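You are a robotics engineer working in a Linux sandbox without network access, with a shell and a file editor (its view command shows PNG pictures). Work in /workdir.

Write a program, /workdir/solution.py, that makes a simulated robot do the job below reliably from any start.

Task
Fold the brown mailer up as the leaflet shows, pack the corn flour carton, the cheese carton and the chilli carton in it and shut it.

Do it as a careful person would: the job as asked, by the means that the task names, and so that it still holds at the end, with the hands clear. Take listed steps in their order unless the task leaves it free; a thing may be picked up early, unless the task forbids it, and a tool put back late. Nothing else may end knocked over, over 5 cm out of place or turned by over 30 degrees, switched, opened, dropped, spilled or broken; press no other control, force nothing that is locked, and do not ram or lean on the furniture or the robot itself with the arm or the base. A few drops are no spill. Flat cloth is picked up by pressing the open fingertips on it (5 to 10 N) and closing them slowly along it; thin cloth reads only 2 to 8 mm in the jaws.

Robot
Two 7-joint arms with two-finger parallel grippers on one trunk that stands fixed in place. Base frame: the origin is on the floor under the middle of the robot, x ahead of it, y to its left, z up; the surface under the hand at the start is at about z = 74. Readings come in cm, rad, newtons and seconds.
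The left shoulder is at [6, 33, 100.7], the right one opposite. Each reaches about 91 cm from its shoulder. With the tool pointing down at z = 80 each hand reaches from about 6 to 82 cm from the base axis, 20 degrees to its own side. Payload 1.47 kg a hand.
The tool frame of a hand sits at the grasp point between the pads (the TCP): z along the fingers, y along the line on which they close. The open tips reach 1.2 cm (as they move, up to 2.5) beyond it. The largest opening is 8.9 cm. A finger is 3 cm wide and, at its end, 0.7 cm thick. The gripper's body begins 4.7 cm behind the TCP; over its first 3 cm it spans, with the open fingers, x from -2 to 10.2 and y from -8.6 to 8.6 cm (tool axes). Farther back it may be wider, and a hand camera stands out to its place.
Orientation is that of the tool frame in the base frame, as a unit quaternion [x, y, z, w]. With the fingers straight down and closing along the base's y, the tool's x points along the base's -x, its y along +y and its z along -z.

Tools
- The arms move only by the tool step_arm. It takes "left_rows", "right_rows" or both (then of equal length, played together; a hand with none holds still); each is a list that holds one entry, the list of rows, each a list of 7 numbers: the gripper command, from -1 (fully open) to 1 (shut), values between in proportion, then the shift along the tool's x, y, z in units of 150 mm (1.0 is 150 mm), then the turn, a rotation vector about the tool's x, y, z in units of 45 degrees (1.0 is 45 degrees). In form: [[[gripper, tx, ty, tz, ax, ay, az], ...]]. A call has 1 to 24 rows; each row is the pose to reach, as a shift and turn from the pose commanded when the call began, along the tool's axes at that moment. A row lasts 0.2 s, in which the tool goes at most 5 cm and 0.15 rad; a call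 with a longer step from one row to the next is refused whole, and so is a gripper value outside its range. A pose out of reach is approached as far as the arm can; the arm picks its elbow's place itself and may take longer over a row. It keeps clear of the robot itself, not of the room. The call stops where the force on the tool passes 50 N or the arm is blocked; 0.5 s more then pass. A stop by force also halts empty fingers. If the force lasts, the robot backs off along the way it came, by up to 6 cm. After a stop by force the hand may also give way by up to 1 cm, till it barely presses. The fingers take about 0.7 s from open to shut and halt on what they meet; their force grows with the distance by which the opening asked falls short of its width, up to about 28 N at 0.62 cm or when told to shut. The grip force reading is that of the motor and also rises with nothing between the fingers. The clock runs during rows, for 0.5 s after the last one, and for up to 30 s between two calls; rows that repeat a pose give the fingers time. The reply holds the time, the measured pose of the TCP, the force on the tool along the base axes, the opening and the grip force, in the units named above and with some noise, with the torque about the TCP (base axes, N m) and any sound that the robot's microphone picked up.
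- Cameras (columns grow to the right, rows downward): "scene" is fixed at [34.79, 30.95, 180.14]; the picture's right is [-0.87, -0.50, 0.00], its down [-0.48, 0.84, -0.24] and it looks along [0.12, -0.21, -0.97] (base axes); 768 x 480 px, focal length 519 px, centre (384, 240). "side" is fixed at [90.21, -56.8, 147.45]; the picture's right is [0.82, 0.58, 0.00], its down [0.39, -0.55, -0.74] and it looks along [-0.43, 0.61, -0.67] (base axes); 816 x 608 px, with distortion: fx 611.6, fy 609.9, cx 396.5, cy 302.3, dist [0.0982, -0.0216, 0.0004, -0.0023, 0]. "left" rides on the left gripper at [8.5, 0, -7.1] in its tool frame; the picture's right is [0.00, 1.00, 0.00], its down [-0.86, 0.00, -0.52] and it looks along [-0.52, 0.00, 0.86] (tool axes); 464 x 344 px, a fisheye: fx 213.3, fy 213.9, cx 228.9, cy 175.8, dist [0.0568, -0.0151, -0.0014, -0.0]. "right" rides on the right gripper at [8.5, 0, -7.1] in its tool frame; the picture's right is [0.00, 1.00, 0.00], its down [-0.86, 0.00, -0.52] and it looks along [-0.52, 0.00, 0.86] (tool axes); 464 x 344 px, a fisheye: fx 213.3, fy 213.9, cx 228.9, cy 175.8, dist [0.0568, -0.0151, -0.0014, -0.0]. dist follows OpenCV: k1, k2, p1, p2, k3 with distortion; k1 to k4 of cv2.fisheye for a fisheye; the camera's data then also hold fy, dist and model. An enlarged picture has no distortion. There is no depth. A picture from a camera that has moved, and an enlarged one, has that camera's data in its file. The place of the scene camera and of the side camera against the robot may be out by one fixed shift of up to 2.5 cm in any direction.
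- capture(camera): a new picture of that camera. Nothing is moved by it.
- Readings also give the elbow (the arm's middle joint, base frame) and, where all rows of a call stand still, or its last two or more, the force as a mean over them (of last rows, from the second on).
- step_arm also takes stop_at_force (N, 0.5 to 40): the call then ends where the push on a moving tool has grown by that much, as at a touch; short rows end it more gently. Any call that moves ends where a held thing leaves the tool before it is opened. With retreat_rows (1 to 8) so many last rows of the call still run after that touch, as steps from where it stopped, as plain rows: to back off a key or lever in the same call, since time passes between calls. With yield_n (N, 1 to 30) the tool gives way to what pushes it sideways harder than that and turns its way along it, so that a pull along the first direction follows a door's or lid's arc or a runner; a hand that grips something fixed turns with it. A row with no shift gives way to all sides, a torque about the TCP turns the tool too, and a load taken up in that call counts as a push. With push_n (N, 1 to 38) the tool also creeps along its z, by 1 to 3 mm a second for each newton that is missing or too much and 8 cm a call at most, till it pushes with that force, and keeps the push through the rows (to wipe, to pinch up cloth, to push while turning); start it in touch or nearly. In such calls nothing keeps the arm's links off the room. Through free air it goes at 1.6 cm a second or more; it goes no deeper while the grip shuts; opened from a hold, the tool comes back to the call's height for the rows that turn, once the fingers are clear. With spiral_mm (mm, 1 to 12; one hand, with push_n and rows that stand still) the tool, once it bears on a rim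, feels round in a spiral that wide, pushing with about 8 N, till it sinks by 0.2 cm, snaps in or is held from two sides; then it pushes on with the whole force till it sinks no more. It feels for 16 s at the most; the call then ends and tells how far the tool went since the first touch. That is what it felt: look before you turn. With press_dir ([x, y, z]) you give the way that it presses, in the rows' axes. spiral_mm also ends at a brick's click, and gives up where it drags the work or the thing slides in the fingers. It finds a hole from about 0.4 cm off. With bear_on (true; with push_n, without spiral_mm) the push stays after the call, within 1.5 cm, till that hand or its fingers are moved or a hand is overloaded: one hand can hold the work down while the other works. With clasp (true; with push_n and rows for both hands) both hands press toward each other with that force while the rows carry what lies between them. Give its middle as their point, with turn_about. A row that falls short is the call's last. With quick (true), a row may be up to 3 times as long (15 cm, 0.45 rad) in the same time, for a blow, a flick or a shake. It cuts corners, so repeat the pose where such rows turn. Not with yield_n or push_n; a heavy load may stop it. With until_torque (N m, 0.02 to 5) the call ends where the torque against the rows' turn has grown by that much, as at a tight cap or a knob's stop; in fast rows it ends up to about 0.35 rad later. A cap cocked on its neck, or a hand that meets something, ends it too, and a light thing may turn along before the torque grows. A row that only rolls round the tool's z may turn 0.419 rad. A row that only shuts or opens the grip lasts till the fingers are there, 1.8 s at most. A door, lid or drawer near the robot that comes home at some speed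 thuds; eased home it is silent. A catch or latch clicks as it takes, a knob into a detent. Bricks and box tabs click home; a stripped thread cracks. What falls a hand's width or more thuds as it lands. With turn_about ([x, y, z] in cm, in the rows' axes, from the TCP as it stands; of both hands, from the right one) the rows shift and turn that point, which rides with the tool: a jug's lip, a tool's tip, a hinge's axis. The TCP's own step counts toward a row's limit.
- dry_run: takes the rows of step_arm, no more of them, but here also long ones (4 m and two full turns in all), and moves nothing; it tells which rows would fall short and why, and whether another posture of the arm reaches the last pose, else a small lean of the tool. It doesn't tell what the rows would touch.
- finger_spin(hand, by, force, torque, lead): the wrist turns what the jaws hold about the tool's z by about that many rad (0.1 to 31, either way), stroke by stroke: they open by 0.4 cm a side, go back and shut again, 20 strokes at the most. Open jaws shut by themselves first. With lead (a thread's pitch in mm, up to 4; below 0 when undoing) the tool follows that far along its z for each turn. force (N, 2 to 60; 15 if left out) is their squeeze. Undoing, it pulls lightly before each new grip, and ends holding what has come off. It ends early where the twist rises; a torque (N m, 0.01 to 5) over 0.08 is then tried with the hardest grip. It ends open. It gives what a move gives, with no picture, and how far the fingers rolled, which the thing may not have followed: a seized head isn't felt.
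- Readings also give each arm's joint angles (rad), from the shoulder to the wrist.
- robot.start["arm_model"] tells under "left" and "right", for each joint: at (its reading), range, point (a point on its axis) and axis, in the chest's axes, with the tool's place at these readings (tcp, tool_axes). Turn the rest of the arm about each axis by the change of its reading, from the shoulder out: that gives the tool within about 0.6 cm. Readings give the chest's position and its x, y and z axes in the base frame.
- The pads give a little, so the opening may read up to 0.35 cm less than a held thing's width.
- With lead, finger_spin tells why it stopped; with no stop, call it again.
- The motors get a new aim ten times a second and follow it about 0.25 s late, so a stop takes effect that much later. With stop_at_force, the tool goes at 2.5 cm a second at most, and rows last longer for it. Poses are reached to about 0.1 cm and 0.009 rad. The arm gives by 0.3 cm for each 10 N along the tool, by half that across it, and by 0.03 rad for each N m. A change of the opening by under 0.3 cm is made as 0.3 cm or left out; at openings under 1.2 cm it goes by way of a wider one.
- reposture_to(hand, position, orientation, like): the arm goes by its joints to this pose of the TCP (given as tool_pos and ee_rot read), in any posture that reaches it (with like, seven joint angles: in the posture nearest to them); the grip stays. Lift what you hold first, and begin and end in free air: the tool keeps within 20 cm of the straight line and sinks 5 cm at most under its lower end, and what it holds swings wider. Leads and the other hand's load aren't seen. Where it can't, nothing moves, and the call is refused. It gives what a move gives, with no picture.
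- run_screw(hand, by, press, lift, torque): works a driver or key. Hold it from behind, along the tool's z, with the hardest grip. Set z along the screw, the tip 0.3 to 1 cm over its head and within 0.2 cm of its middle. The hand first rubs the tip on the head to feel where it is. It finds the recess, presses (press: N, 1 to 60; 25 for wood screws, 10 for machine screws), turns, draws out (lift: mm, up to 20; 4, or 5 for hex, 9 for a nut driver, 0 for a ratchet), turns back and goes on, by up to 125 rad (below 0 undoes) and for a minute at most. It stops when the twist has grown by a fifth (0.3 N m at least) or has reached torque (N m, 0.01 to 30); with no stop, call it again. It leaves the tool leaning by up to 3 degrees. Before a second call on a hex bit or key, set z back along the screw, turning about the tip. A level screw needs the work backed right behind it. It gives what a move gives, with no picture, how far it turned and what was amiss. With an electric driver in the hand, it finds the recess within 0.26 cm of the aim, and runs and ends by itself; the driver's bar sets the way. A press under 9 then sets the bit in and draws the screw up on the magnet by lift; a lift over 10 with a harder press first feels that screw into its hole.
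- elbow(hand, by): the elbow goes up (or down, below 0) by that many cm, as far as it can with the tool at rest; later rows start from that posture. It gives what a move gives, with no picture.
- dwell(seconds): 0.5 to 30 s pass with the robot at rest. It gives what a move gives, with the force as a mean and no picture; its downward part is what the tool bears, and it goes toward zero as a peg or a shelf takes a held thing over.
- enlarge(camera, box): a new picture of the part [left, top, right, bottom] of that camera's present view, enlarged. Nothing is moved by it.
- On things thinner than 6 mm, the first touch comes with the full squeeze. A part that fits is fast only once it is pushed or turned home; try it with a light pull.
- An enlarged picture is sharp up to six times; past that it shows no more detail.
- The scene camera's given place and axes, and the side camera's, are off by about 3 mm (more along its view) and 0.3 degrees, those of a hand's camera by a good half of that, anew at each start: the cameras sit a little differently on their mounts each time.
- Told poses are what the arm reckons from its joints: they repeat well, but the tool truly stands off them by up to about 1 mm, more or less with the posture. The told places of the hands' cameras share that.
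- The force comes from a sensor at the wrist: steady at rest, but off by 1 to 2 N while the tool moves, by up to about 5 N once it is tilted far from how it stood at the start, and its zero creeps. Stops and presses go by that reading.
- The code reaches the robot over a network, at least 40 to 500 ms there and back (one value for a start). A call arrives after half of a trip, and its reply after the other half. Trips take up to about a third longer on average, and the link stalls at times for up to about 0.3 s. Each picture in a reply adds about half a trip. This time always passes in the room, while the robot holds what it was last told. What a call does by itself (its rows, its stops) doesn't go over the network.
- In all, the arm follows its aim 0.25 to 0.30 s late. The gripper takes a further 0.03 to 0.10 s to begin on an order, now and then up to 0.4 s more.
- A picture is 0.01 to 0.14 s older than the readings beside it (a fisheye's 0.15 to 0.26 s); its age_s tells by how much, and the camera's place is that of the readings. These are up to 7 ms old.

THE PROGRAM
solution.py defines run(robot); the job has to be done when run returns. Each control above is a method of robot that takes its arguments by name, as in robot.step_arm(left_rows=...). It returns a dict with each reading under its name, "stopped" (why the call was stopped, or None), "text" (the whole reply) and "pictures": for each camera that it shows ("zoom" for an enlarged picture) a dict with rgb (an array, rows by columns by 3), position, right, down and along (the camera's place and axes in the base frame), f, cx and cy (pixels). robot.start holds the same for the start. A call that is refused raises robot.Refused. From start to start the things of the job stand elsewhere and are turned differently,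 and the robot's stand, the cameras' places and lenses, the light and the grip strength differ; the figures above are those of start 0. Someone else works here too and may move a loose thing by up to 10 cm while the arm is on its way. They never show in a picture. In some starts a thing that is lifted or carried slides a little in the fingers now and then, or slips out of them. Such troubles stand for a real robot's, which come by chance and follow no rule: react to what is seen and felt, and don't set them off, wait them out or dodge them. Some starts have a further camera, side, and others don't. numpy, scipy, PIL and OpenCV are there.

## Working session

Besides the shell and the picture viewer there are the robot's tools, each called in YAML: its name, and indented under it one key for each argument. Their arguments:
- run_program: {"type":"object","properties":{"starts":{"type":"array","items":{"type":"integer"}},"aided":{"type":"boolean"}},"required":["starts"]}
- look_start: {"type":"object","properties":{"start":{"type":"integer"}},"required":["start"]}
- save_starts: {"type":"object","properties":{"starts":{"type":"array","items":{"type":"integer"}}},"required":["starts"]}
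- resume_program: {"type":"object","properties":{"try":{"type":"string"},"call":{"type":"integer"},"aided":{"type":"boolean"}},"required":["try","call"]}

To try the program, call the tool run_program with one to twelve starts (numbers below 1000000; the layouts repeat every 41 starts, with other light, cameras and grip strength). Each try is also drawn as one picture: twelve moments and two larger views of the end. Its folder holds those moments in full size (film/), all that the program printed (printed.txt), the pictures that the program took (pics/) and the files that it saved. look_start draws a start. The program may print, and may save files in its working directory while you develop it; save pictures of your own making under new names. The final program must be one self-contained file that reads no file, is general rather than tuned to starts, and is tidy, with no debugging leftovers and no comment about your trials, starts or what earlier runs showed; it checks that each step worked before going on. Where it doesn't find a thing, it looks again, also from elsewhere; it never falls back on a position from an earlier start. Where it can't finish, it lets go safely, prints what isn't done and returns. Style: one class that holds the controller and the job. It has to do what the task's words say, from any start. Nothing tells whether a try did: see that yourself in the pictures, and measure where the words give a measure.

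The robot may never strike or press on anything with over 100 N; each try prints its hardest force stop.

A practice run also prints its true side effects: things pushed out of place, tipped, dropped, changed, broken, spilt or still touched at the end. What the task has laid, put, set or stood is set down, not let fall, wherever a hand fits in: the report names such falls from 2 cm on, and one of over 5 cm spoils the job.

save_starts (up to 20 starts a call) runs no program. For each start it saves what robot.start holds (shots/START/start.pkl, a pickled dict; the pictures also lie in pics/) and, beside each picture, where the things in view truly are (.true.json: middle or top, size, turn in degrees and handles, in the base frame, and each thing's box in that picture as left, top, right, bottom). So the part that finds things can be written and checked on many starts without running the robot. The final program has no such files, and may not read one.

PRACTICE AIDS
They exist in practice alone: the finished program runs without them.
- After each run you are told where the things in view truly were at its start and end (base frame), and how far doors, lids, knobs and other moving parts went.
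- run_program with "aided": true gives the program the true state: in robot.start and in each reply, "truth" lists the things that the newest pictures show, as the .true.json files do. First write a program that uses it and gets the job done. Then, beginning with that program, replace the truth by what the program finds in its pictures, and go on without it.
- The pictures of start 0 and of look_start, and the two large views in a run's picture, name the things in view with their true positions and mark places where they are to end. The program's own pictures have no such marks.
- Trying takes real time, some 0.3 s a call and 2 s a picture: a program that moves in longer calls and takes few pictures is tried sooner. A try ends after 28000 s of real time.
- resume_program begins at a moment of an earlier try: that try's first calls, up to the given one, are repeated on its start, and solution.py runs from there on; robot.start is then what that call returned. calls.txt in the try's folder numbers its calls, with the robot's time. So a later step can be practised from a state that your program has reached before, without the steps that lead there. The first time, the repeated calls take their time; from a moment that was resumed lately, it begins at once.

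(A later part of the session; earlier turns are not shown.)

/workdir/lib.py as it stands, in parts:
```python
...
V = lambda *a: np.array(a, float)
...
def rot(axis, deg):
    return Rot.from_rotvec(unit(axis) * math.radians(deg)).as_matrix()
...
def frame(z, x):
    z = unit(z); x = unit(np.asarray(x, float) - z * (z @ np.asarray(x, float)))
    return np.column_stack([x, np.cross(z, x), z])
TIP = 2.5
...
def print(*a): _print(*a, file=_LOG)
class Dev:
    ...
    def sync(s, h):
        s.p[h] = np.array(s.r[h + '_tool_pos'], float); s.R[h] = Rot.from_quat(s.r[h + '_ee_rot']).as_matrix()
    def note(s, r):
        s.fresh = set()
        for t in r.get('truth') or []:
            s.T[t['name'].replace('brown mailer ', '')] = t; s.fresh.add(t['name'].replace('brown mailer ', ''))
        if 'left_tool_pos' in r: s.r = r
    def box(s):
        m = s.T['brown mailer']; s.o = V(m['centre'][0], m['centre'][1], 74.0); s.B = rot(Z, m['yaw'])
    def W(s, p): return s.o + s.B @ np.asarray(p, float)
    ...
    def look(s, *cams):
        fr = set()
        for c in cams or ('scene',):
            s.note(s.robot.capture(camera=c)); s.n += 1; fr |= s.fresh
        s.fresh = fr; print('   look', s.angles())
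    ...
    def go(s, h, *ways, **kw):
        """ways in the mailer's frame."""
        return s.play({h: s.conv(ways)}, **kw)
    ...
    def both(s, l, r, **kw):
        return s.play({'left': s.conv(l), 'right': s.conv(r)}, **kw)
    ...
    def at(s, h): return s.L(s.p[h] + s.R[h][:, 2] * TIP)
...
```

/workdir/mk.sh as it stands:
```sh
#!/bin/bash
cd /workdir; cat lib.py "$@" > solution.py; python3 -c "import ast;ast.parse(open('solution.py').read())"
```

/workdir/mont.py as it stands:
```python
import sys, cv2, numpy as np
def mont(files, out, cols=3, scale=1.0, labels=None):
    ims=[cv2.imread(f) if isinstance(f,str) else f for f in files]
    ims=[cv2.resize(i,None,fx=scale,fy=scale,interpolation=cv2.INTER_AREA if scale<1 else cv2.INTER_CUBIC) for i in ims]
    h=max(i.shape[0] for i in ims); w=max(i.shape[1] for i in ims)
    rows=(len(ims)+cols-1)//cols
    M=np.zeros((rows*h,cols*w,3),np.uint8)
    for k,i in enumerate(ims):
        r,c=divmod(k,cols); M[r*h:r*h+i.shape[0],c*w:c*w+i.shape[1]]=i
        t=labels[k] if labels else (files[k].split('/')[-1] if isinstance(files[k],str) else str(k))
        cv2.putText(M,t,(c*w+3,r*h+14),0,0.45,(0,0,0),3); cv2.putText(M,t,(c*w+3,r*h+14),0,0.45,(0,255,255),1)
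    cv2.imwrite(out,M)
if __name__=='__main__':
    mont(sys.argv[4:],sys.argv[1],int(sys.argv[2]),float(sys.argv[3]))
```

```bash
cd /workdir; d=$(ls -d runs/* | tail -1); cat $d/log.txt; python3 mont.py v/a.png 4 0.5 $d/pics/*side.png
```

```text
#1 a t=3.5 l:[ 0.03 14.   11.93] F[-0.   0.3  0.2] w8.89 r:[ 4.09 -8.95  9.99] F[-0.2  0.2 -0.4] w8.89   
#3 bear t=8.3 l:[ 0.11 13.78 -0.66] F[-2.3 -3.2 18.5] w8.91 r:[ 4.   -9.04 10.  ] F[-0.1  0.1 -0.3] w8.89   
#6 table t=12.1 l:[ 0.11 13.79 -0.66] F[-2.1 -3.1 18.4] w8.91 r:[ 4.04 -8.96 -0.73] F[-0.2  0.3 -0.1] w8.89 stopped in row 4 (right hand): the force on the tool changed by as much as   
pad [  4.04 -13.52   0.05]
#7 near t=13.5 l:[ 0.11 13.79 -0.66] F[-2.2 -3.1 18.5] w8.91 r:[ 4.03 -8.48 -0.72] F[-0.2  0.5 -0.5] w8.89   
#8 push t=15.5 l:[ 0.11 13.79 -0.66] F[-2.2 -2.8 18.2] w8.91 r:[ 3.87 -7.8  -0.52] F[ 0.3 -3.2  3.9] w8.89   
pad [  3.87 -12.36   0.26]
#9 up t=16.9 l:[ 0.11 13.79 -0.66] F[-2.1 -3.  18.5] w8.91 r:[ 3.95 -7.41 -0.47] F[-0.8 -0.8  1.4] w8.89   
pad [  3.95 -11.97   0.31]
   look M[51.4, 10.6, 74.2] y-93.0 t0 
#11 50 t=18.8 l:[ 0.11 13.79 -0.66] F[-2.1 -3.  18.5] w8.91 r:[ 3.99 -6.14  2.65] F[-0.1  0.3 -0.3] w8.89   
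   look M[51.4, 10.6, 74.2] y-93.0 t0 
#13 90 t=20.9 l:[ 0.11 13.79 -0.66] F[-2.1 -3.  18.5] w8.91 r:[ 4.05 -1.96  3.61] F[-0.3 -0.2 -0.6] w8.89   
   look M[51.4, 10.6, 74.2] y-93.0 t0 
#15 rel t=22.6 l:[ 0.11 13.79 -0.66] F[-2.1 -3.1 18.6] w8.91 r:[ 4.04 -4.89  3.64] F[-0.4 -0.1 -0.4] w8.89   
   look M[51.4, 10.6, 74.2] y-93.0 t0 
#17 120 t=24.9 l:[ 0.12 13.79 -0.66] F[-2.1 -3.1 18.5] w8.91 r:[4.07 0.57 3.35] F[ 0.2  0.3 -0.8] w8.89   
   look M[51.4, 10.6, 74.2] y-93.0 t0 
#19 rel t=27.2 l:[ 0.12 13.79 -0.66] F[-2.  -3.2 18.4] w8.91 r:[ 4.04 -4.41  3.69] F[-0.1  0.3 -0.2] w8.89   
   look M[51.4, 10.6, 74.2] y-93.0 t0 
#21 150 t=30.1 l:[ 0.12 13.79 -0.66] F[-1.9 -3.1 18.5] w8.91 r:[4.04 2.57 1.84] F[ 0.1  0.3 -0.4] w8.89   
   look M[51.4, 10.6, 74.2] y-93.0 t0 
#23 rel t=32.6 l:[ 0.12 13.79 -0.66] F[-2.  -3.  18.3] w8.91 r:[ 4.02 -3.43  3.65] F[-0.4  0.4 -0.1] w8.89   
   look M[51.4, 10.6, 74.2] y-93.0 t0 
#25 170 t=35.7 l:[ 0.12 13.79 -0.66] F[-2.2 -2.9 18.5] w8.91 r:[4.06 2.86 0.37] F[-0.5  0.1 -0.4] w8.89   
   look M[51.4, 10.6, 74.2] y-93.0 t0 
#27 rel t=38.6 l:[ 0.12 13.79 -0.66] F[-2.1 -2.8 18.5] w8.91 r:[ 4.07 -3.43  3.63] F[-0.2  0.2 -0.6] w8.89   
   look M[51.4, 10.6, 74.2] y-93.0 t0 
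   look M[51.4, 10.6, 74.2] y-93.0 t0 
```

```bash
cd /workdir
cat > e2.py <<'E'
def run(robot):
    s = Dev(robot); s.box(); s.n = 6
    s.o = V(51.4, 10.6, 74)
    F = frame(-Z, -X)
    R = rot(X, 6) @ F
    lead = rot(X, 6) @ V(0, -4.45, 1.25)     # pad's lower edge from the nominal tip
    def pic(): s.note(robot.enlarge(camera='right', box=[290, 190, 370, 250])); s.n += 1
    z0 = s.at('right')[2]
    y = -12.95
    f0 = s.F('right')
    while y < -12.2:
        s.go('right', (V(4, y - lead[1], z0),), hold=3, tag='in %.2f' % y); y += .07
        if (s.F('right') - f0)[1] < -4: break
    pic()
    p = s.at('right'); Lr = 6.45
    def arc(a): return p + V(0, Lr * (1 - math.cos(math.radians(a))), Lr * math.sin(math.radians(a)))
    for a in (1, 2, 3, 4, 6, 8, 11, 15, 20):
        s.go('right', (arc(a),), hold=3, tag=str(a))
        if a in (2, 4, 8, 20): pic()
    s.look('side')
E
./mk.sh e2.py
```

```text
(no output)
```

resume_program:
  try: "009_start6"
  call: 6
  aided: true

```text
start 6: the program ran to its end; ended at 34 s after 21 calls; force stops 0; side effects: tb box front is still touched; tb box lid is still touched; picture: runs/010_start6/film.png
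truly, at the start (base frame, cm): brown mailer middle [51.4, 10.6, 74.1], turned -93.0 degrees; corn flour carton middle [52.4, 47.3, 75.0], turned 92.0 degrees; brown mailer inside top [51.8, 10.6, 74.3], turned -93.0 degrees; cheese carton middle [47.2, -25.0, 74.9], turned 36.0 degrees; chilli carton middle [69.6, -19.0, 74.9], turned -163.0 degrees; brown mailer right inner wall middle [50.3, -10.6, 74.1], turned to 0.0 degrees (shut 90.0, open 0.0); brown mailer right wall top middle [50.5, -7.1, 74.1], turned to 0.0 degrees (shut 90.0, open 0.0); brown mailer left front ear middle [42.6, 24.4, 74.1], turned to -0.0 degrees (shut 90.0, open 0.0); brown mailer right outer wall middle [50.7, -3.5, 74.1], turned to 0.0 degrees (shut 90.0, open 0.0); brown mailer right back ear middle [60.2, -3.3, 74.1], turned to 0.0 degrees (shut 90.0, open 0.0); brown mailer left outer wall middle [52.2, 24.7, 74.1], turned to 0.0 degrees (shut 90.0, open 0.0); brown mailer left wall top middle [52.4, 28.2, 74.1], turned to 0.0 degrees (shut 90.0, open 0.0); brown mailer left inner wall middle [52.6, 31.8, 74.1], turned to 0.0 degrees (shut 90.0, open 0.0); brown mailer front wall middle [41.8, 11.1, 74.1], turned to 0.0 degrees (shut 90.0, open 0.0); brown mailer right front ear middle [41.2, -2.3, 74.1], turned to -0.0 degrees (shut 90.0, open 0.0); brown mailer right lid wing middle [70.0, -2.6, 74.1], turned to 0.0 degrees (shut 90.0, open 0.0)
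truly, at the end (base frame, cm): brown mailer middle [51.5, 10.5, 75.0], turned -93.0 degrees; corn flour carton middle [52.4, 47.3, 75.0], turned 92.0 degrees; brown mailer inside top [51.9, 10.5, 75.1], turned -93.0 degrees; cheese carton middle [47.2, -25.0, 74.9], turned 36.0 degrees; chilli carton middle [69.6, -19.0, 74.9], turned -163.0 degrees; brown mailer front wall middle [41.9, 11.0, 75.9], turned to 0.9 degrees (shut 90.0, open 0.0); brown mailer back wall middle [61.1, 10.0, 74.3], turned to 2.9 degrees (shut 90.0, open 0.0); brown mailer lid middle [70.6, 9.5, 74.1], turned to 2.3 degrees (shut 90.0, open 0.0); brown mailer right front ear middle [41.4, -2.4, 75.9], turned to -0.0 degrees (shut 90.0, open 0.0); brown mailer right lid wing middle [70.1, -2.6, 74.2], turned to 0.0 degrees (shut 90.0, open 0.0); brown mailer left lid wing middle [71.3, 21.6, 74.2], turned to 0.1 degrees (shut 90.0, open 0.0); brown mailer right outer wall middle [50.8, -3.6, 75.0], turned to -0.0 degrees (shut 90.0, open 0.0); brown mailer tuck flap middle [79.7, 9.1, 74.1], turned to 0.0 degrees (shut 90.0, open 0.0); brown mailer right back ear middle [60.3, -3.3, 74.3], turned to 0.0 degrees (shut 90.0, open 0.0); brown mailer left back ear middle [61.7, 23.4, 74.3], turned to 0.0 degrees (shut 90.0, open 0.0); brown mailer right wall top middle [50.6, -7.2, 75.0], turned to -0.0 degrees (shut 90.0, open 0.0)
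truly, parts that move: brown mailer right inner wall turns from 90 (shut) to 0 (open) degrees: 0 at the start, 0 to 0 on the way, 0 at the end; brown mailer right wall top turns from 90 (shut) to 0 (open) degrees: 0 at the start, 0 to 0 on the way, -0 at the end; brown mailer left front ear turns from 90 (shut) to 0 (open) degrees: -0 at the start, -0 to -0 on the way, -0 at the end; brown mailer right outer wall turns from 90 (shut) to 0 (open) degrees: 0 at the start, 0 to 0 on the way, -0 at the end; brown mailer right back ear turns from 90 (shut) to 0 (open) degrees: 0 at the start, 0 to 0 on the way, 0 at the end; brown mailer left outer wall turns from 90 (shut) to 0 (open) degrees: 0 at the start, 0 to 0 on the way, 0 at the end; brown mailer left wall top turns from 90 (shut) to 0 (open) degrees: 0 at the start, 0 to 0 on the way, 0 at the end; brown mailer left inner wall turns from 90 (shut) to 0 (open) degrees: 0 at the start, 0 to 0 on the way, 0 at the end
```

```bash
cd /workdir; d=$(ls -d runs/* | tail -1); cat $d/log.txt; python3 mont.py v/a.png 3 1 $d/pics/*zoom.png
```

```text
#7 in -12.95 t=13.5 l:[ 0.1  13.77 -0.68] F[-2.2 -3.1 18.5] w8.91 r:[ 4.01 -8.37 -0.75] F[0.1 1.2 0.8] w8.89   
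#8 in -12.88 t=14.9 l:[ 0.1  13.77 -0.68] F[-2.2 -3.1 18.4] w8.91 r:[ 3.94 -8.34 -0.73] F[-0.1  0.2 -0.2] w8.89   
#9 in -12.81 t=16.3 l:[ 0.1  13.77 -0.68] F[-2.1 -3.1 18.5] w8.91 r:[ 3.93 -8.3  -0.76] F[-0.1 -1.5  1. ] w8.89   
#10 in -12.74 t=17.7 l:[ 0.1  13.77 -0.68] F[-2.2 -2.9 18.3] w8.91 r:[ 3.96 -8.3  -0.75] F[-0.3 -2.2  0. ] w8.89   
#11 in -12.67 t=19.1 l:[ 0.11 13.79 -0.68] F[-1.8 -2.3 18.1] w8.91 r:[ 4.01 -8.26 -0.75] F[-0.8 -2.6  0. ] w8.89   
#12 in -12.60 t=20.5 l:[ 0.11 13.79 -0.68] F[-1.9 -2.  18. ] w8.91 r:[ 4.   -8.26 -0.76] F[ 0.  -4.   0.6] w8.89   
#14 1 t=22.0 l:[ 0.12 13.81 -0.68] F[-1.7 -1.7 17.8] w8.91 r:[ 4.03 -8.22 -0.75] F[ 0.1 -3.8 -0.5] w8.89   
#15 2 t=23.4 l:[ 0.12 13.81 -0.68] F[-1.6 -1.8 17.8] w8.91 r:[ 4.02 -8.22 -0.61] F[ 0.2 -3.2 -0.9] w8.89   
#17 3 t=24.9 l:[ 0.12 13.81 -0.68] F[-1.6 -1.7 17.7] w8.91 r:[ 4.03 -8.22 -0.49] F[ 0.2 -3.7 -0.8] w8.89   
#18 4 t=26.2 l:[ 0.12 13.81 -0.68] F[-1.5 -1.8 17.8] w8.91 r:[ 4.04 -8.21 -0.37] F[ 0.4 -3.9 -0.6] w8.89   
#20 6 t=27.7 l:[ 0.12 13.81 -0.68] F[-1.5 -1.7 17.8] w8.91 r:[ 4.04 -8.22 -0.23] F[ 0.3 -4.  -0.8] w8.89   
#21 8 t=29.1 l:[ 0.12 13.81 -0.68] F[-1.3 -2.4 19.1] w8.91 r:[ 4.04 -8.19 -0.03] F[-0.1 -3.8 -0.2] w8.89   
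#23 11 t=30.6 l:[ 0.11 13.82 -0.68] F[-1.3 -2.  19. ] w8.91 r:[ 4.05 -8.16  0.25] F[ 0.6 -4.8 -0.4] w8.89   
#24 15 t=32.0 l:[ 0.1  13.85 -0.66] F[-1.3 -2.2 18.8] w8.91 r:[ 4.04 -8.15  0.8 ] F[ 0.9 -4.9 -0.7] w8.89   
#25 20 t=33.4 l:[ 0.1  13.85 -0.66] F[-1.2 -1.8 18.8] w8.91 r:[ 4.05 -8.08  1.35] F[ 0.9 -7.3 -0.8] w8.91   
   look M[51.5, 10.5, 75.0] y-93.0 t5 BW=3 FW=1 L=2
```

View /workdir/v/a.png

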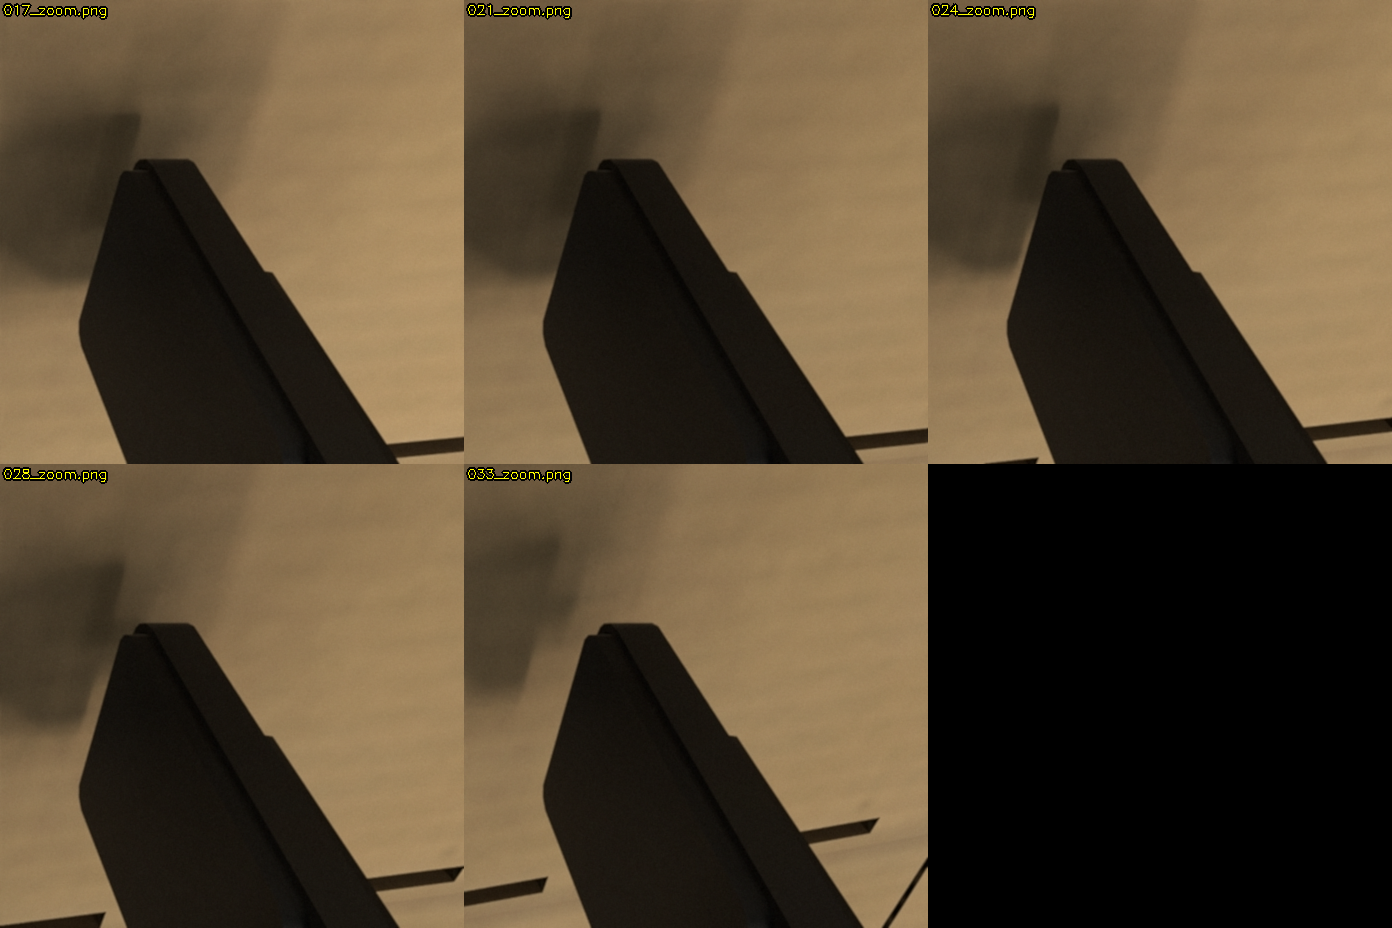

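```bash
cd /workdir
cat >> lib.py <<'E'
    def repose(s, h, p, R, like=None):
        R = s.B @ R; kw = {} if like is None else {'like': list(like)}
        r = s.robot.reposture_to(hand=h, position=[float(v) for v in s.W(p) - R[:, 2] * TIP], orientation=[float(v) for v in Rot.from_matrix(R).as_quat()], **kw)
        s.note(r); s.sync(h); s.n += 1; print('repose', h, r['time_s'], r[h + '_joint angles'], r['stopped'])
E
cat > e2.py <<'E'
def run(robot):
    s = Dev(robot); s.box()
    D = frame(-Z, -Y)
    F = frame(-Z, X)
    DL = rot(X, -20) @ D
    s.go('left', ((-5.5, 3, 12), DL, -1))
    s.repose('right', (12, -9, 15), F)
    s.go('left', ((-5.5, 3, .5),))
    s.go('left', (None,), hold=10, push_n=18, bear_on=True, tag='bear')
    R = rot(X, 6) @ F
    lead = rot(X, 6) @ V(0, -4.45, 1.25)     # pad's lower edge from the nominal tip
    x = 8
    s.go('right', (V(x, -13.5, 2) - lead, R), hold=1)
    s.go('right', (V(x, -13.5, .5) - lead,), hold=1)
    s.go('right', (V(x, -13.5, -.5) - lead,), speed=1, stop_at_force=2, tag='table')
    z0 = s.at('right')[2]
    y = -12.95
    f0 = s.F('right')
    while y < -12.2:
        s.go('right', (V(x, y - lead[1], z0),), hold=3, tag='in %.2f' % y); y += .1
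        if (s.F('right') - f0)[1] < -3.5: break
    p = s.at('right'); Lr = 6.45
    def arc(a): return p + V(0, Lr * (1 - math.cos(math.radians(a))), Lr * math.sin(math.radians(a)))
    for a in (2, 5, 10, 15, 20, 30):
        s.go('right', (arc(a),), hold=3, tag=str(a))
    s.look('side')
    for name, ways in (('50', [(-10.7, 3.5)]), ('90', [(-6.55, 4.5)]), ('rel', [(-11, 3.5)]), ('120', [(-6.5,4.5), (-4, 4.2)]), ('rel', [(-10.5, 4)]), ('150', [(-4, 4.2), (-2, 2.7)]), ('rel', [(-4, 4.5), (-9.5, 4.5)]),
         ('170', [(-4, 4.2), (-2, 2.7), (-1.7, 1.2)]), ('rel', [(-2, 3), (-4, 4.5), (-9.5, 4.5)])):
        s.go('right', *[(V(x, y, z) - lead,) for y, z in ways], speed=5, hold=3, tag=name); s.look('side')
    robot.dwell(seconds=30); s.look('side')
E
./mk.sh e2.py
```

```text
(no output)
```

run_program:
  starts: [6]
  aided: true

```text
start 6: the program ran to its end; ended at 89 s after 40 calls; force stops 0; side effects: tb box is still touched; picture: runs/011_start6/film.png
truly, at the start (base frame, cm): brown mailer middle [51.4, 10.6, 74.1], turned -93.0 degrees; corn flour carton middle [52.4, 47.3, 75.0], turned 92.0 degrees; brown mailer inside top [51.8, 10.6, 74.3], turned -93.0 degrees; cheese carton middle [47.2, -25.0, 74.9], turned 36.0 degrees; chilli carton middle [69.6, -19.0, 74.9], turned -163.0 degrees; brown mailer right inner wall middle [50.3, -10.6, 74.1], turned to 0.0 degrees (shut 90.0, open 0.0); brown mailer right wall top middle [50.5, -7.1, 74.1], turned to 0.0 degrees (shut 90.0, open 0.0); brown mailer left front ear middle [42.6, 24.4, 74.1], turned to -0.0 degrees (shut 90.0, open 0.0); brown mailer right outer wall middle [50.7, -3.5, 74.1], turned to 0.0 degrees (shut 90.0, open 0.0); brown mailer right back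 ear middle [60.2, -3.3, 74.1], turned to 0.0 degrees (shut 90.0, open 0.0); brown mailer left outer wall middle [52.2, 24.7, 74.1], turned to 0.0 degrees (shut 90.0, open 0.0); brown mailer left wall top middle [52.4, 28.2, 74.1], turned to 0.0 degrees (shut 90.0, open 0.0); brown mailer left inner wall middle [52.6, 31.8, 74.1], turned to 0.0 degrees (shut 90.0, open 0.0); brown mailer front wall middle [41.8, 11.1, 74.1], turned to 0.0 degrees (shut 90.0, open 0.0); brown mailer right front ear middle [41.2, -2.3, 74.1], turned to -0.0 degrees (shut 90.0, open 0.0); brown mailer right lid wing middle [70.0, -2.6, 74.1], turned to 0.0 degrees (shut 90.0, open 0.0)
truly, at the end (base frame, cm): brown mailer middle [51.5, 10.5, 74.1], turned -93.0 degrees; corn flour carton middle [52.4, 47.3, 75.0], turned 92.0 degrees; brown mailer inside top [51.9, 10.5, 74.3], turned -93.0 degrees; cheese carton middle [47.2, -25.0, 74.9], turned 36.0 degrees; chilli carton middle [69.6, -19.0, 74.9], turned -163.0 degrees; brown mailer back wall middle [61.2, 10.1, 74.1], turned to 0.0 degrees (shut 90.0, open 0.0); brown mailer right front ear middle [41.4, -2.4, 74.2], turned to -0.0 degrees (shut 90.0, open 0.0); brown mailer left outer wall middle [52.2, 24.6, 74.1], turned to 0.0 degrees (shut 90.0, open 0.0); brown mailer left back ear middle [61.7, 23.4, 74.2], turned to 0.0 degrees (shut 90.0, open 0.0); brown mailer right outer wall middle [50.9, -3.6, 74.2], turned to 0.0 degrees (shut 90.0, open 0.0); brown mailer front wall middle [41.9, 11.0, 74.2], turned to 0.1 degrees (shut 90.0, open 0.0); brown mailer right wall top middle [50.7, -7.1, 74.2], turned to -0.0 degrees (shut 90.0, open 0.0); brown mailer left wall top middle [52.4, 28.2, 74.2], turned to -0.0 degrees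 (shut 90.0, open 0.0); brown mailer left front ear middle [42.6, 24.3, 74.2], turned to -0.0 degrees (shut 90.0, open 0.0); brown mailer right inner wall middle [50.6, -10.7, 74.2], turned to -0.0 degrees (shut 90.0, open 0.0); brown mailer left inner wall middle [52.5, 31.7, 74.2], turned to -0.0 degrees (shut 90.0, open 0.0)
truly, parts that move: brown mailer right inner wall turns from 90 (shut) to 0 (open) degrees: 0 at the start, 0 to 0 on the way, -0 at the end; brown mailer right wall top turns from 90 (shut) to 0 (open) degrees: 0 at the start, 0 to 0 on the way, -0 at the end; brown mailer left front ear turns from 90 (shut) to 0 (open) degrees: -0 at the start, -0 to -0 on the way, -0 at the end; brown mailer right outer wall turns from 90 (shut) to 0 (open) degrees: 0 at the start, 0 to 0 on the way, 0 at the end; brown mailer right back ear turns from 90 (shut) to 0 (open) degrees: 0 at the start, 0 to 0 on the way, 0 at the end; brown mailer left outer wall turns from 90 (shut) to 0 (open) degrees: 0 at the start, 0 to 0 on the way, 0 at the end; brown mailer left wall top turns from 90 (shut) to 0 (open) degrees: 0 at the start, 0 to 0 on the way, -0 at the end; brown mailer left inner wall turns from 90 (shut) to 0 (open) degrees: 0 at the start, 0 to 0 on the way, -0 at the end
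```

```bash
cd /workdir; d=$(ls -d runs/* | tail -1); cat $d/log.txt; python3 mont.py v/a.png 4 0.5 $d/pics/*side.png
```

```text
repose right 8.2 [0.534, 0.094, 0.204, 2.086, -0.026, 0.965, 2.374] None
#4 bear t=12.2 l:[-5.36  2.71 -0.56] F[-0.9 -1.4 19. ] w8.91 r:[11.99 -9.02 15.02] F[-0.2 -0.  -0.6] w8.89   
#7 table t=16.1 l:[-5.36  2.71 -0.56] F[-1.1 -1.3 19.1] w8.91 r:[ 8.03 -8.98 -0.75] F[-0.4 -0.2 -0.7] w8.89 stopped in row 4 (right hand): the force on the tool changed by as much as   
#8 in -12.95 t=17.5 l:[-5.36  2.71 -0.56] F[-1.  -1.3 19.1] w8.91 r:[ 7.99 -8.36 -0.78] F[0.4 0.7 0.1] w8.89   
#9 in -12.85 t=18.9 l:[-5.36  2.71 -0.56] F[-1.1 -1.4 19.1] w8.91 r:[ 7.99 -8.3  -0.77] F[-0.1 -0.4 -0.3] w8.89   
#10 in -12.75 t=20.3 l:[-5.36  2.71 -0.57] F[-0.9 -1.2 19.1] w8.91 r:[ 7.99 -8.3  -0.76] F[-0.1 -0.8 -0.4] w8.89   
#11 in -12.65 t=21.7 l:[-5.36  2.72 -0.57] F[-0.8 -1.  18.7] w8.91 r:[ 7.99 -8.28 -0.78] F[ 1.2 -3.   0.5] w8.89   
#12 in -12.55 t=23.1 l:[-5.35  2.73 -0.57] F[-0.8 -0.7 18.5] w8.91 r:[ 8.03 -8.22 -0.77] F[ 1.4 -3.5  1.1] w8.89   
#13 in -12.45 t=24.5 l:[-5.35  2.74 -0.57] F[-0.9 -0.3 18.6] w8.91 r:[ 8.04 -8.19 -0.78] F[ 1.9 -5.2  1.7] w8.89   
#14 2 t=25.9 l:[-5.36  2.76 -0.57] F[-0.7 -0.1 18.2] w8.91 r:[ 8.09 -8.13 -0.71] F[ 2.2 -3.9 -0.7] w8.89   
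#15 5 t=27.3 l:[-5.36  2.76 -0.57] F[-0.5 -0.  18. ] w8.91 r:[ 8.09 -8.13 -0.43] F[ 1.6 -4.1 -1.3] w8.89   
#16 10 t=28.7 l:[-5.35  2.77 -0.57] F[-0.6  0.1 18.1] w8.91 r:[ 8.08 -8.01  0.09] F[ 0.8 -3.9 -2.1] w8.89   
#17 15 t=30.1 l:[-5.34  2.77 -0.57] F[-0.4 -0.  18.2] w8.91 r:[ 7.96 -7.74  0.91] F[-0.2  0.3 -0.4] w8.89   
#18 20 t=31.5 l:[-5.34  2.77 -0.57] F[-0.5  0.1 18.2] w8.91 r:[ 7.99 -7.51  1.42] F[-0.   0.4 -0.6] w8.89   
#19 30 t=32.9 l:[-5.34  2.77 -0.57] F[-0.4 -0.  18.2] w8.91 r:[ 7.99 -7.12  2.41] F[-0.4  0.3 -0.1] w8.89   
   look M[51.5, 10.5, 74.1] y-93.0 t0 
#21 50 t=34.4 l:[-5.34  2.77 -0.58] F[-0.6 -0.  18.1] w8.91 r:[ 8.05 -6.16  2.67] F[ 0.1  0.3 -0.3] w8.89   
   look M[51.5, 10.5, 74.1] y-93.0 t0 
#23 90 t=36.7 l:[-5.34  2.77 -0.58] F[-0.6 -0.1 18.2] w8.91 r:[ 8.04 -2.04  3.71] F[-0.2  0.1 -0.2] w8.89   
   look M[51.5, 10.5, 74.1] y-93.0 t0 
#25 rel t=39.0 l:[-5.34  2.77 -0.58] F[-0.6 -0.  18.1] w8.91 r:[ 7.97 -6.48  2.67] F[-0.4 -0.  -0.5] w8.89   
   look M[51.5, 10.5, 74.1] y-93.0 t0 
#27 120 t=41.9 l:[-5.34  2.77 -0.58] F[-0.6  0.1 18.1] w8.91 r:[8.04 0.51 3.43] F[-0.3 -0.  -0.5] w8.89   
   look M[51.5, 10.5, 74.1] y-93.0 t0 
#29 rel t=44.6 l:[-5.34  2.77 -0.58] F[-0.7  0.2 18.2] w8.91 r:[ 7.98 -5.98  3.23] F[-0.   0.2 -0.4] w8.89   
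   look M[51.5, 10.5, 74.1] y-93.0 t0 
#31 150 t=47.9 l:[-5.34  2.77 -0.58] F[-0.7 -0.  18.1] w8.91 r:[8.   2.55 1.97] F[-0.3  0.1 -0.6] w8.89   
   look M[51.5, 10.5, 74.1] y-93.0 t0 
#33 rel t=51.1 l:[-5.34  2.77 -0.58] F[-0.7 -0.  18.2] w8.91 r:[ 7.98 -5.    3.68] F[-0.   0.1 -0.5] w8.89   
   look M[51.5, 10.5, 74.1] y-93.0 t0 
#35 170 t=54.6 l:[-5.34  2.77 -0.58] F[-0.7  0.1 18.1] w8.91 r:[8.05 2.78 0.48] F[-0.4 -0.  -0.6] w8.89   
   look M[51.5, 10.5, 74.1] y-93.0 t0 
#37 rel t=58.1 l:[-5.34  2.77 -0.58] F[-0.7  0.2 18.2] w8.91 r:[ 8.04 -5.    3.7 ] F[ 0.2  0.5 -0.5] w8.89   
   look M[51.5, 10.5, 74.1] y-93.0 t0 
   look M[51.5, 10.5, 74.1] y-93.0 t0 
```

```bash
cd /workdir
cat > e2.py <<'E'
def run(robot):
    s = Dev(robot); s.box()
    D = frame(-Z, -Y)
    DL = rot(X, -20) @ D
    s.go('left', ((-5.5, 3, 12), DL, -1))
    s.go('right', ((8, -22, 12), D, 1))
    s.go('left', ((-5.5, 3, .5),))
    s.go('left', (None,), hold=10, push_n=8, tag='press')
    s.go('left', (s.at('left') - Y * 6,), speed=4, push_n=8, tag='drag')
    s.go('left', (None,), hold=5, push_n=18, bear_on=True, tag='bear')
    s.look('side'); s.box()
    R = rot(X, 30) @ D
    lead = rot(X, 30) @ V(0, 1.5, .1)
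    x = 8
    s.go('right', (V(x, -15, 3) - lead, R), (V(x, -15, -1) - lead, R), (V(x, -11.6, -1) - lead, R), hold=3, tag='under')
    def on(a, r): 
        a = math.radians(a); return V(x, -6.4 - r * math.cos(a) - .15 * math.sin(a), .15 + r * math.sin(a) - .15 * math.cos(a)) - lead
    cur = 0
    for a in (5, 10, 15, 20, 30, 45, 0, 60, 75, 90, 30, 105, 120, 50, 135, 150, 70):
        n = max(1, abs(a - cur) // 10)
        s.go('right', *[(on(cur + (a - cur) * i / n, 5.3), rot(X, 30 - .2 * max(0, cur + (a - cur) * i / n)) @ D) for i in range(1, n + 1)], speed=6, hold=3, tag=str(a))
        if a < cur or a in (20, 45, 90, 120, 150): s.look('side')
        cur = a
    robot.dwell(seconds=30); s.look('side')
E
./mk.sh e2.py
```

```text
(no output)
```

run_program:
  starts: [6]
  aided: true

```text
start 6: the program ran to its end; ended at 80 s after 36 calls; force stops 0; side effects: tb box is still touched; picture: runs/012_start6/film.png
truly, at the start (base frame, cm): brown mailer middle [51.4, 10.6, 74.1], turned -93.0 degrees; corn flour carton middle [52.4, 47.3, 75.0], turned 92.0 degrees; brown mailer inside top [51.8, 10.6, 74.3], turned -93.0 degrees; cheese carton middle [47.2, -25.0, 74.9], turned 36.0 degrees; chilli carton middle [69.6, -19.0, 74.9], turned -163.0 degrees; brown mailer right inner wall middle [50.3, -10.6, 74.1], turned to 0.0 degrees (shut 90.0, open 0.0); brown mailer right wall top middle [50.5, -7.1, 74.1], turned to 0.0 degrees (shut 90.0, open 0.0); brown mailer left front ear middle [42.6, 24.4, 74.1], turned to -0.0 degrees (shut 90.0, open 0.0); brown mailer right outer wall middle [50.7, -3.5, 74.1], turned to 0.0 degrees (shut 90.0, open 0.0); brown mailer right back ear middle [60.2, -3.3, 74.1], turned to 0.0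 degrees (shut 90.0, open 0.0); brown mailer left outer wall middle [52.2, 24.7, 74.1], turned to 0.0 degrees (shut 90.0, open 0.0); brown mailer left wall top middle [52.4, 28.2, 74.1], turned to 0.0 degrees (shut 90.0, open 0.0); brown mailer left inner wall middle [52.6, 31.8, 74.1], turned to 0.0 degrees (shut 90.0, open 0.0); brown mailer front wall middle [41.8, 11.1, 74.1], turned to 0.0 degrees (shut 90.0, open 0.0); brown mailer right front ear middle [41.2, -2.3, 74.1], turned to -0.0 degrees (shut 90.0, open 0.0); brown mailer right lid wing middle [70.0, -2.6, 74.1], turned to 0.0 degrees (shut 90.0, open 0.0)
truly, at the end (base frame, cm): brown mailer middle [49.7, 10.3, 74.1], turned -82.0 degrees; corn flour carton middle [52.4, 47.3, 75.0], turned 92.0 degrees; brown mailer inside top [50.1, 10.4, 74.3], turned -82.0 degrees; cheese carton middle [47.2, -25.0, 74.9], turned 36.0 degrees; chilli carton middle [69.6, -19.0, 74.9], turned -163.0 degrees; brown mailer left outer wall middle [47.6, 24.3, 74.2], turned to 0.7 degrees (shut 90.0, open 0.0); brown mailer front wall middle [40.1, 9.0, 74.2], turned to 0.0 degrees (shut 90.0, open 0.0); brown mailer right front ear middle [42.1, -4.3, 74.2], turned to -0.0 degrees (shut 90.0, open 0.0); brown mailer back wall middle [59.2, 11.7, 74.2], turned to 0.1 degrees (shut 90.0, open 0.0); brown mailer left back ear middle [57.2, 24.9, 74.2], turned to 0.6 degrees (shut 90.0, open 0.0); brown mailer left wall top middle [47.1, 27.8, 74.2], turned to -0.0 degrees (shut 90.0, open 0.0); brown mailer left front ear middle [38.3, 22.2, 74.2], turned to 0.2 degrees (shut 90.0, open 0.0); brown mailer left inner wall middle [46.6, 31.3, 74.3], turned to -0.0 degrees (shut 90.0, open 0.0); brown mailer right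 outer wall middle [51.7, -3.6, 74.2], turned to 0.2 degrees (shut 90.0, open 0.0); brown mailer right wall top middle [52.2, -7.2, 74.2], turned to 0.0 degrees (shut 90.0, open 0.0); brown mailer lid middle [68.6, 13.1, 74.2], turned to -0.2 degrees (shut 90.0, open 0.0)
truly, parts that move: brown mailer right inner wall turns from 90 (shut) to 0 (open) degrees: 0 at the start, 0 to 0 on the way, 0 at the end; brown mailer right wall top turns from 90 (shut) to 0 (open) degrees: 0 at the start, 0 to 0 on the way, 0 at the end; brown mailer left front ear turns from 90 (shut) to 0 (open) degrees: -0 at the start, -0 to 0.2 on the way, 0.2 at the end; brown mailer right outer wall turns from 90 (shut) to 0 (open) degrees: 0 at the start, 0 to 0.3 on the way, 0.2 at the end; brown mailer right back ear turns from 90 (shut) to 0 (open) degrees: 0 at the start, 0 to 0 on the way, 0 at the end; brown mailer left outer wall turns from 90 (shut) to 0 (open) degrees: 0 at the start, 0 to 0.7 on the way, 0.7 at the end; brown mailer left wall top turns from 90 (shut) to 0 (open) degrees: 0 at the start, 0 to 0 on the way, -0 at the end; brown mailer left inner wall turns from 90 (shut) to 0 (open) degrees: 0 at the start, 0 to 0 on the way, -0 at the end
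```

```bash
cd /workdir; d=$(ls -d runs/* | tail -1); cat $d/log.txt; python3 mont.py v/a.png 4 0.5 $d/pics/*side.png
```

```text
#4 press t=8.7 l:[-5.48  2.69 -0.5 ] F[-2.1 -0.9  9.6] w8.91 r:[  8.01 -22.    12.03] F[-0.3  0.1 -0.2]   
#5 drag t=10.8 l:[-5.44 -3.32 -0.43] F[-0.4  2.1  5.2] w8.91 r:[  8.01 -21.99  12.03] F[-0.4 -0.  -0.2]   
#6 bear t=12.6 l:[-5.27 -3.38 -0.59] F[ 0.1 -0.6 20.2] w8.95 r:[  8.01 -22.01  12.04] F[-0.3 -0.  -0.2]   
   look M[47.8, 10.4, 74.1] y-90.0 t0 
  !! short right [33.7   2.4  74.33] [32.5, 2.42, 74.28]
#8 under t=15.3 l:[-5.64  0.49 -0.6 ] F[ 0.4  0.1 19.4] w8.95 r:[  7.97 -14.08  -1.9 ] F[  2.2 -17.6   2.9]   
  !! short right [33.65  2.4  75.81] [32.56, 2.35, 74.77]
#9 5 t=17.0 l:[-5.63  0.49 -0.6 ] F[ 0.3 -0.1 19.6] w8.95 r:[  8.03 -14.11  -1.46] F[ -1.1 -29.  -10.2]   
  !! short right [33.73  2.4  76.29] [35.94, 2.32, 77.47]
#10 10 t=18.6 l:[-5.81  0.73 -0.6 ] F[-0.5  3.4 16.5] w9.04 r:[  8.09 -10.58   1.32] F[-0.2  0.3 -0.3]   
#11 15 t=20.1 l:[-5.81  0.73 -0.6 ] F[-0.8  3.1 16.9] w9.04 r:[  7.97 -12.8    0.55] F[ 0.   0.4 -0.7]   
#12 20 t=21.5 l:[-5.82  0.73 -0.61] F[-1.   2.2 19. ] w9.04 r:[  7.96 -12.68   0.98] F[-0.4  0.1 -0.4]   
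   look M[49.7, 10.4, 74.1] y-82.0 t0 LBE=1 LOW=1
#14 30 t=23.1 l:[-5.82  0.72 -0.61] F[-1.1  2.2 19. ] w9.04 r:[  7.89 -12.32   1.83] F[-0.1 -0.1 -0.9]   
#15 45 t=24.6 l:[-5.81  0.72 -0.61] F[-1.1  2.1 19.1] w9.04 r:[  7.95 -11.52   2.92] F[-0.1  0.5 -0.5]   
   look M[49.7, 10.4, 74.1] y-82.0 t0 LBE=1 LOW=1
#17 0 t=26.8 l:[-5.81  0.72 -0.61] F[-1.   2.5 18.6] w9.04 r:[  7.93 -12.93  -0.13] F[ 6.8 -3.2 18.3]   
   look M[49.7, 10.4, 74.1] y-82.0 t0 LBE=1 LOW=1
#19 60 t=29.3 l:[-5.82  0.72 -0.61] F[-1.   2.  19.1] w9.04 r:[  7.91 -10.44   3.82] F[-0.1  0.3 -0.7]   
#20 75 t=30.9 l:[-5.82  0.72 -0.61] F[-1.  2. 19.] w9.04 r:[ 7.9  -9.2   4.36] F[-0.1  0.2 -0.3]   
#21 90 t=32.4 l:[-5.81  0.72 -0.61] F[-1.1  1.9 19.2] w9.04 r:[ 7.96 -7.78  4.63] F[-0.1  0.  -0.4]   
   look M[49.7, 10.4, 74.1] y-82.0 t0 LBE=1 LOW=1
#23 30 t=35.0 l:[-5.81  0.72 -0.61] F[-1.   1.8 19.1] w9.04 r:[  7.91 -12.31   1.86] F[-0.1  0.   0. ]   
   look M[49.7, 10.4, 74.1] y-82.0 t0 LBE=1 LOW=1
#25 105 t=37.7 l:[-5.81  0.72 -0.61] F[-1.   1.9 19.2] w9.04 r:[ 7.94 -6.42  4.45] F[ 0.2  0.5 -0.3]   
#26 120 t=39.3 l:[-5.81  0.72 -0.61] F[-1.   1.7 19.2] w9.04 r:[ 8.04 -5.15  3.97] F[ 0.   0.6 -0.1]   
   look M[49.7, 10.3, 74.1] y-82.0 t0 LBE=1 LOW=1
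#28 50 t=42.0 l:[-5.81  0.72 -0.61] F[-1.1  1.8 19.1] w9.04 r:[  7.94 -11.17   3.29] F[-0.1 -0.2 -0.2]   
   look M[49.7, 10.3, 74.1] y-82.0 t0 LBE=1 LOW=1
#30 135 t=44.9 l:[-5.81  0.72 -0.61] F[-1.1  1.8 19.2] w9.04 r:[ 8.02 -3.99  3.19] F[-0.3  0.1 -0.2]   
#31 150 t=46.5 l:[-5.81  0.71 -0.61] F[-1.   1.8 19.2] w9.04 r:[ 8.   -3.15  2.01] F[-0.  -0.2 -0.3]   
   look M[49.7, 10.3, 74.1] y-82.0 t0 LBE=1 LOW=1
#33 70 t=49.4 l:[-5.81  0.71 -0.61] F[-1.   1.8 19.1] w9.04 r:[ 7.99 -9.6   4.23] F[-0.2  0.1 -0.7]   
   look M[49.7, 10.3, 74.1] y-82.0 t0 LBE=1 LOW=1
   look M[49.7, 10.3, 74.1] y-82.0 t0 LBE=1 LOW=1
```

```bash
cd /workdir
cat > e2.py <<'E'
def run(robot):
    s = Dev(robot); s.box()
    D = frame(-Z, -Y)
    s.both([((-3, 0, 8), D, -1)], [((20, 0, 8), D, -1)])
    s.go('left', ((-3, 0, -.3),))
    s.go('left', (None,), hold=10, push_n=18, bear_on=True, tag='bear')
    R = rot(Y, 4) @ D
    lead = rot(Y, 4) @ V(4.45, 0, 1.25)
    s.go('right', (V(24.8, 0, 2) - lead, R), (V(24.8, 0, .5) - lead,), hold=1)
    s.go('right', (V(24.8, 0, -.5) - lead,), speed=1, stop_at_force=2, tag='table')
    z0 = s.at('right')[2]
    x = 24.4
    f0 = s.F('right')
    while x > 23.3:
        s.go('right', (V(x - lead[0], 0, z0),), hold=3, tag='in %.2f' % x); x -= .1
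        if (s.F('right') - f0)[0] > 3.5: break
    p = s.at('right'); Lr = 13.3
    def arc(a): return p + V(-Lr * (1 - math.cos(math.radians(a))), 0, Lr * math.sin(math.radians(a)))
    for a in (2, 4, 7, 10, 15, 20, 25, 30, 35, 40):
        s.go('right', (arc(a),), speed=5, hold=3, tag=str(a))
        if a in (10, 20, 30, 40): s.look('side')
    s.go('right', (arc(40) + V(6, 0, 3),), hold=3, tag='rel'); s.look('side')
    robot.dwell(seconds=30); s.look('side')
E
./mk.sh e2.py
```

```text
(no output)
```

run_program:
  starts: [11]
  aided: true

```text
start 11: the program ran to its end; ended at 67 s after 28 calls; force stops 0; side effects: tb box is still touched; picture: runs/013_start11/film.png
truly, at the start (base frame, cm): brown mailer middle [43.5, 8.6, 74.1], turned -77.0 degrees; corn flour carton middle [60.3, 38.4, 75.0], turned 141.0 degrees; brown mailer inside top [43.9, 8.7, 74.3], turned -77.0 degrees; cheese carton middle [49.1, -24.3, 74.9], turned -29.0 degrees; chilli carton middle [32.9, -24.1, 74.9], turned 76.0 degrees; brown mailer left outer wall middle [40.3, 22.4, 74.1], turned to 0.0 degrees (shut 90.0, open 0.0); brown mailer right inner wall middle [48.3, -12.1, 74.1], turned to 0.0 degrees (shut 90.0, open 0.0); brown mailer left wall top middle [39.5, 25.9, 74.1], turned to 0.0 degrees (shut 90.0, open 0.0); brown mailer left back ear middle [49.8, 23.8, 74.1], turned to 0.0 degrees (shut 90.0, open 0.0); brown mailer right wall top middle [47.5, -8.6, 74.1], turned to 0.0 degrees (shut 90.0, open 0.0); brown mailer left front ear middle [31.2, 19.5, 74.1], turned to -0.0 degrees (shut 90.0, open 0.0); brown mailer left inner wall middle [38.7, 29.3, 74.1], turned to 0.0 degrees (shut 90.0, open 0.0); brown mailer right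 outer wall middle [46.7, -5.1, 74.1], turned to 0.0 degrees (shut 90.0, open 0.0); brown mailer back wall middle [52.9, 10.8, 74.1], turned to -0.0 degrees (shut 90.0, open 0.0); brown mailer right front ear middle [37.2, -6.5, 74.1], turned to -0.0 degrees (shut 90.0, open 0.0); brown mailer front wall middle [34.1, 6.5, 74.1], turned to 0.0 degrees (shut 90.0, open 0.0)
truly, at the end (base frame, cm): brown mailer middle [43.6, 8.6, 74.1], turned -77.0 degrees; corn flour carton middle [60.3, 38.4, 75.0], turned 141.0 degrees; brown mailer inside top [44.0, 8.7, 74.3], turned -77.0 degrees; cheese carton middle [49.1, -24.3, 74.9], turned -29.0 degrees; chilli carton middle [32.9, -24.1, 74.9], turned 76.0 degrees; brown mailer back wall middle [53.0, 10.8, 74.1], turned to 0.0 degrees (shut 90.0, open 0.0); brown mailer front wall middle [34.2, 6.4, 74.2], turned to 0.0 degrees (shut 90.0, open 0.0); brown mailer left outer wall middle [40.4, 22.3, 74.2], turned to 0.0 degrees (shut 90.0, open 0.0); brown mailer right inner wall middle [48.4, -12.1, 74.2], turned to -0.3 degrees (shut 90.0, open 0.0); brown mailer right wall top middle [47.6, -8.7, 74.2], turned to -0.7 degrees (shut 90.0, open 0.0); brown mailer left back ear middle [49.9, 23.7, 74.2], turned to 0.0 degrees (shut 90.0, open 0.0); brown mailer left front ear middle [31.3, 19.5, 74.2], turned to -0.0 degrees (shut 90.0, open 0.0); brown mailer left wall top middle [39.6, 25.8, 74.2], turned to -0.0 degrees (shut 90.0, open 0.0); brown mailer right outer wall middle [46.8, -5.2, 74.2], turned to 0.5 degrees (shut 90.0, open 0.0); brown mailer left inner wall middle [38.8, 29.3, 74.2], turned to -0.0 degrees (shut 90.0, open 0.0); brown mailer right front ear middle [37.3, -6.6, 74.2], turned to 0.0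 degrees (shut 90.0, open 0.0)
truly, parts that move: brown mailer left outer wall turns from 90 (shut) to 0 (open) degrees: 0 at the start, 0 to 0 on the way, 0 at the end; brown mailer right inner wall turns from 90 (shut) to 0 (open) degrees: 0 at the start, -0.3 to 8.1 on the way, -0.3 at the end; brown mailer left wall top turns from 90 (shut) to 0 (open) degrees: 0 at the start, 0 to 0 on the way, -0 at the end; brown mailer left back ear turns from 90 (shut) to 0 (open) degrees: 0 at the start, 0 to 0 on the way, 0 at the end; brown mailer right wall top turns from 90 (shut) to 0 (open) degrees: 0 at the start, -0.7 to 8.8 on the way, -0.7 at the end; brown mailer left front ear turns from 90 (shut) to 0 (open) degrees: -0 at the start, -0 to -0 on the way, -0 at the end; brown mailer left inner wall turns from 90 (shut) to 0 (open) degrees: 0 at the start, 0 to 0 on the way, -0 at the end; brown mailer right outer wall turns from 90 (shut) to 0 (open) degrees: 0 at the start, 0 to 11.2 on the way, 0.5 at the end
```

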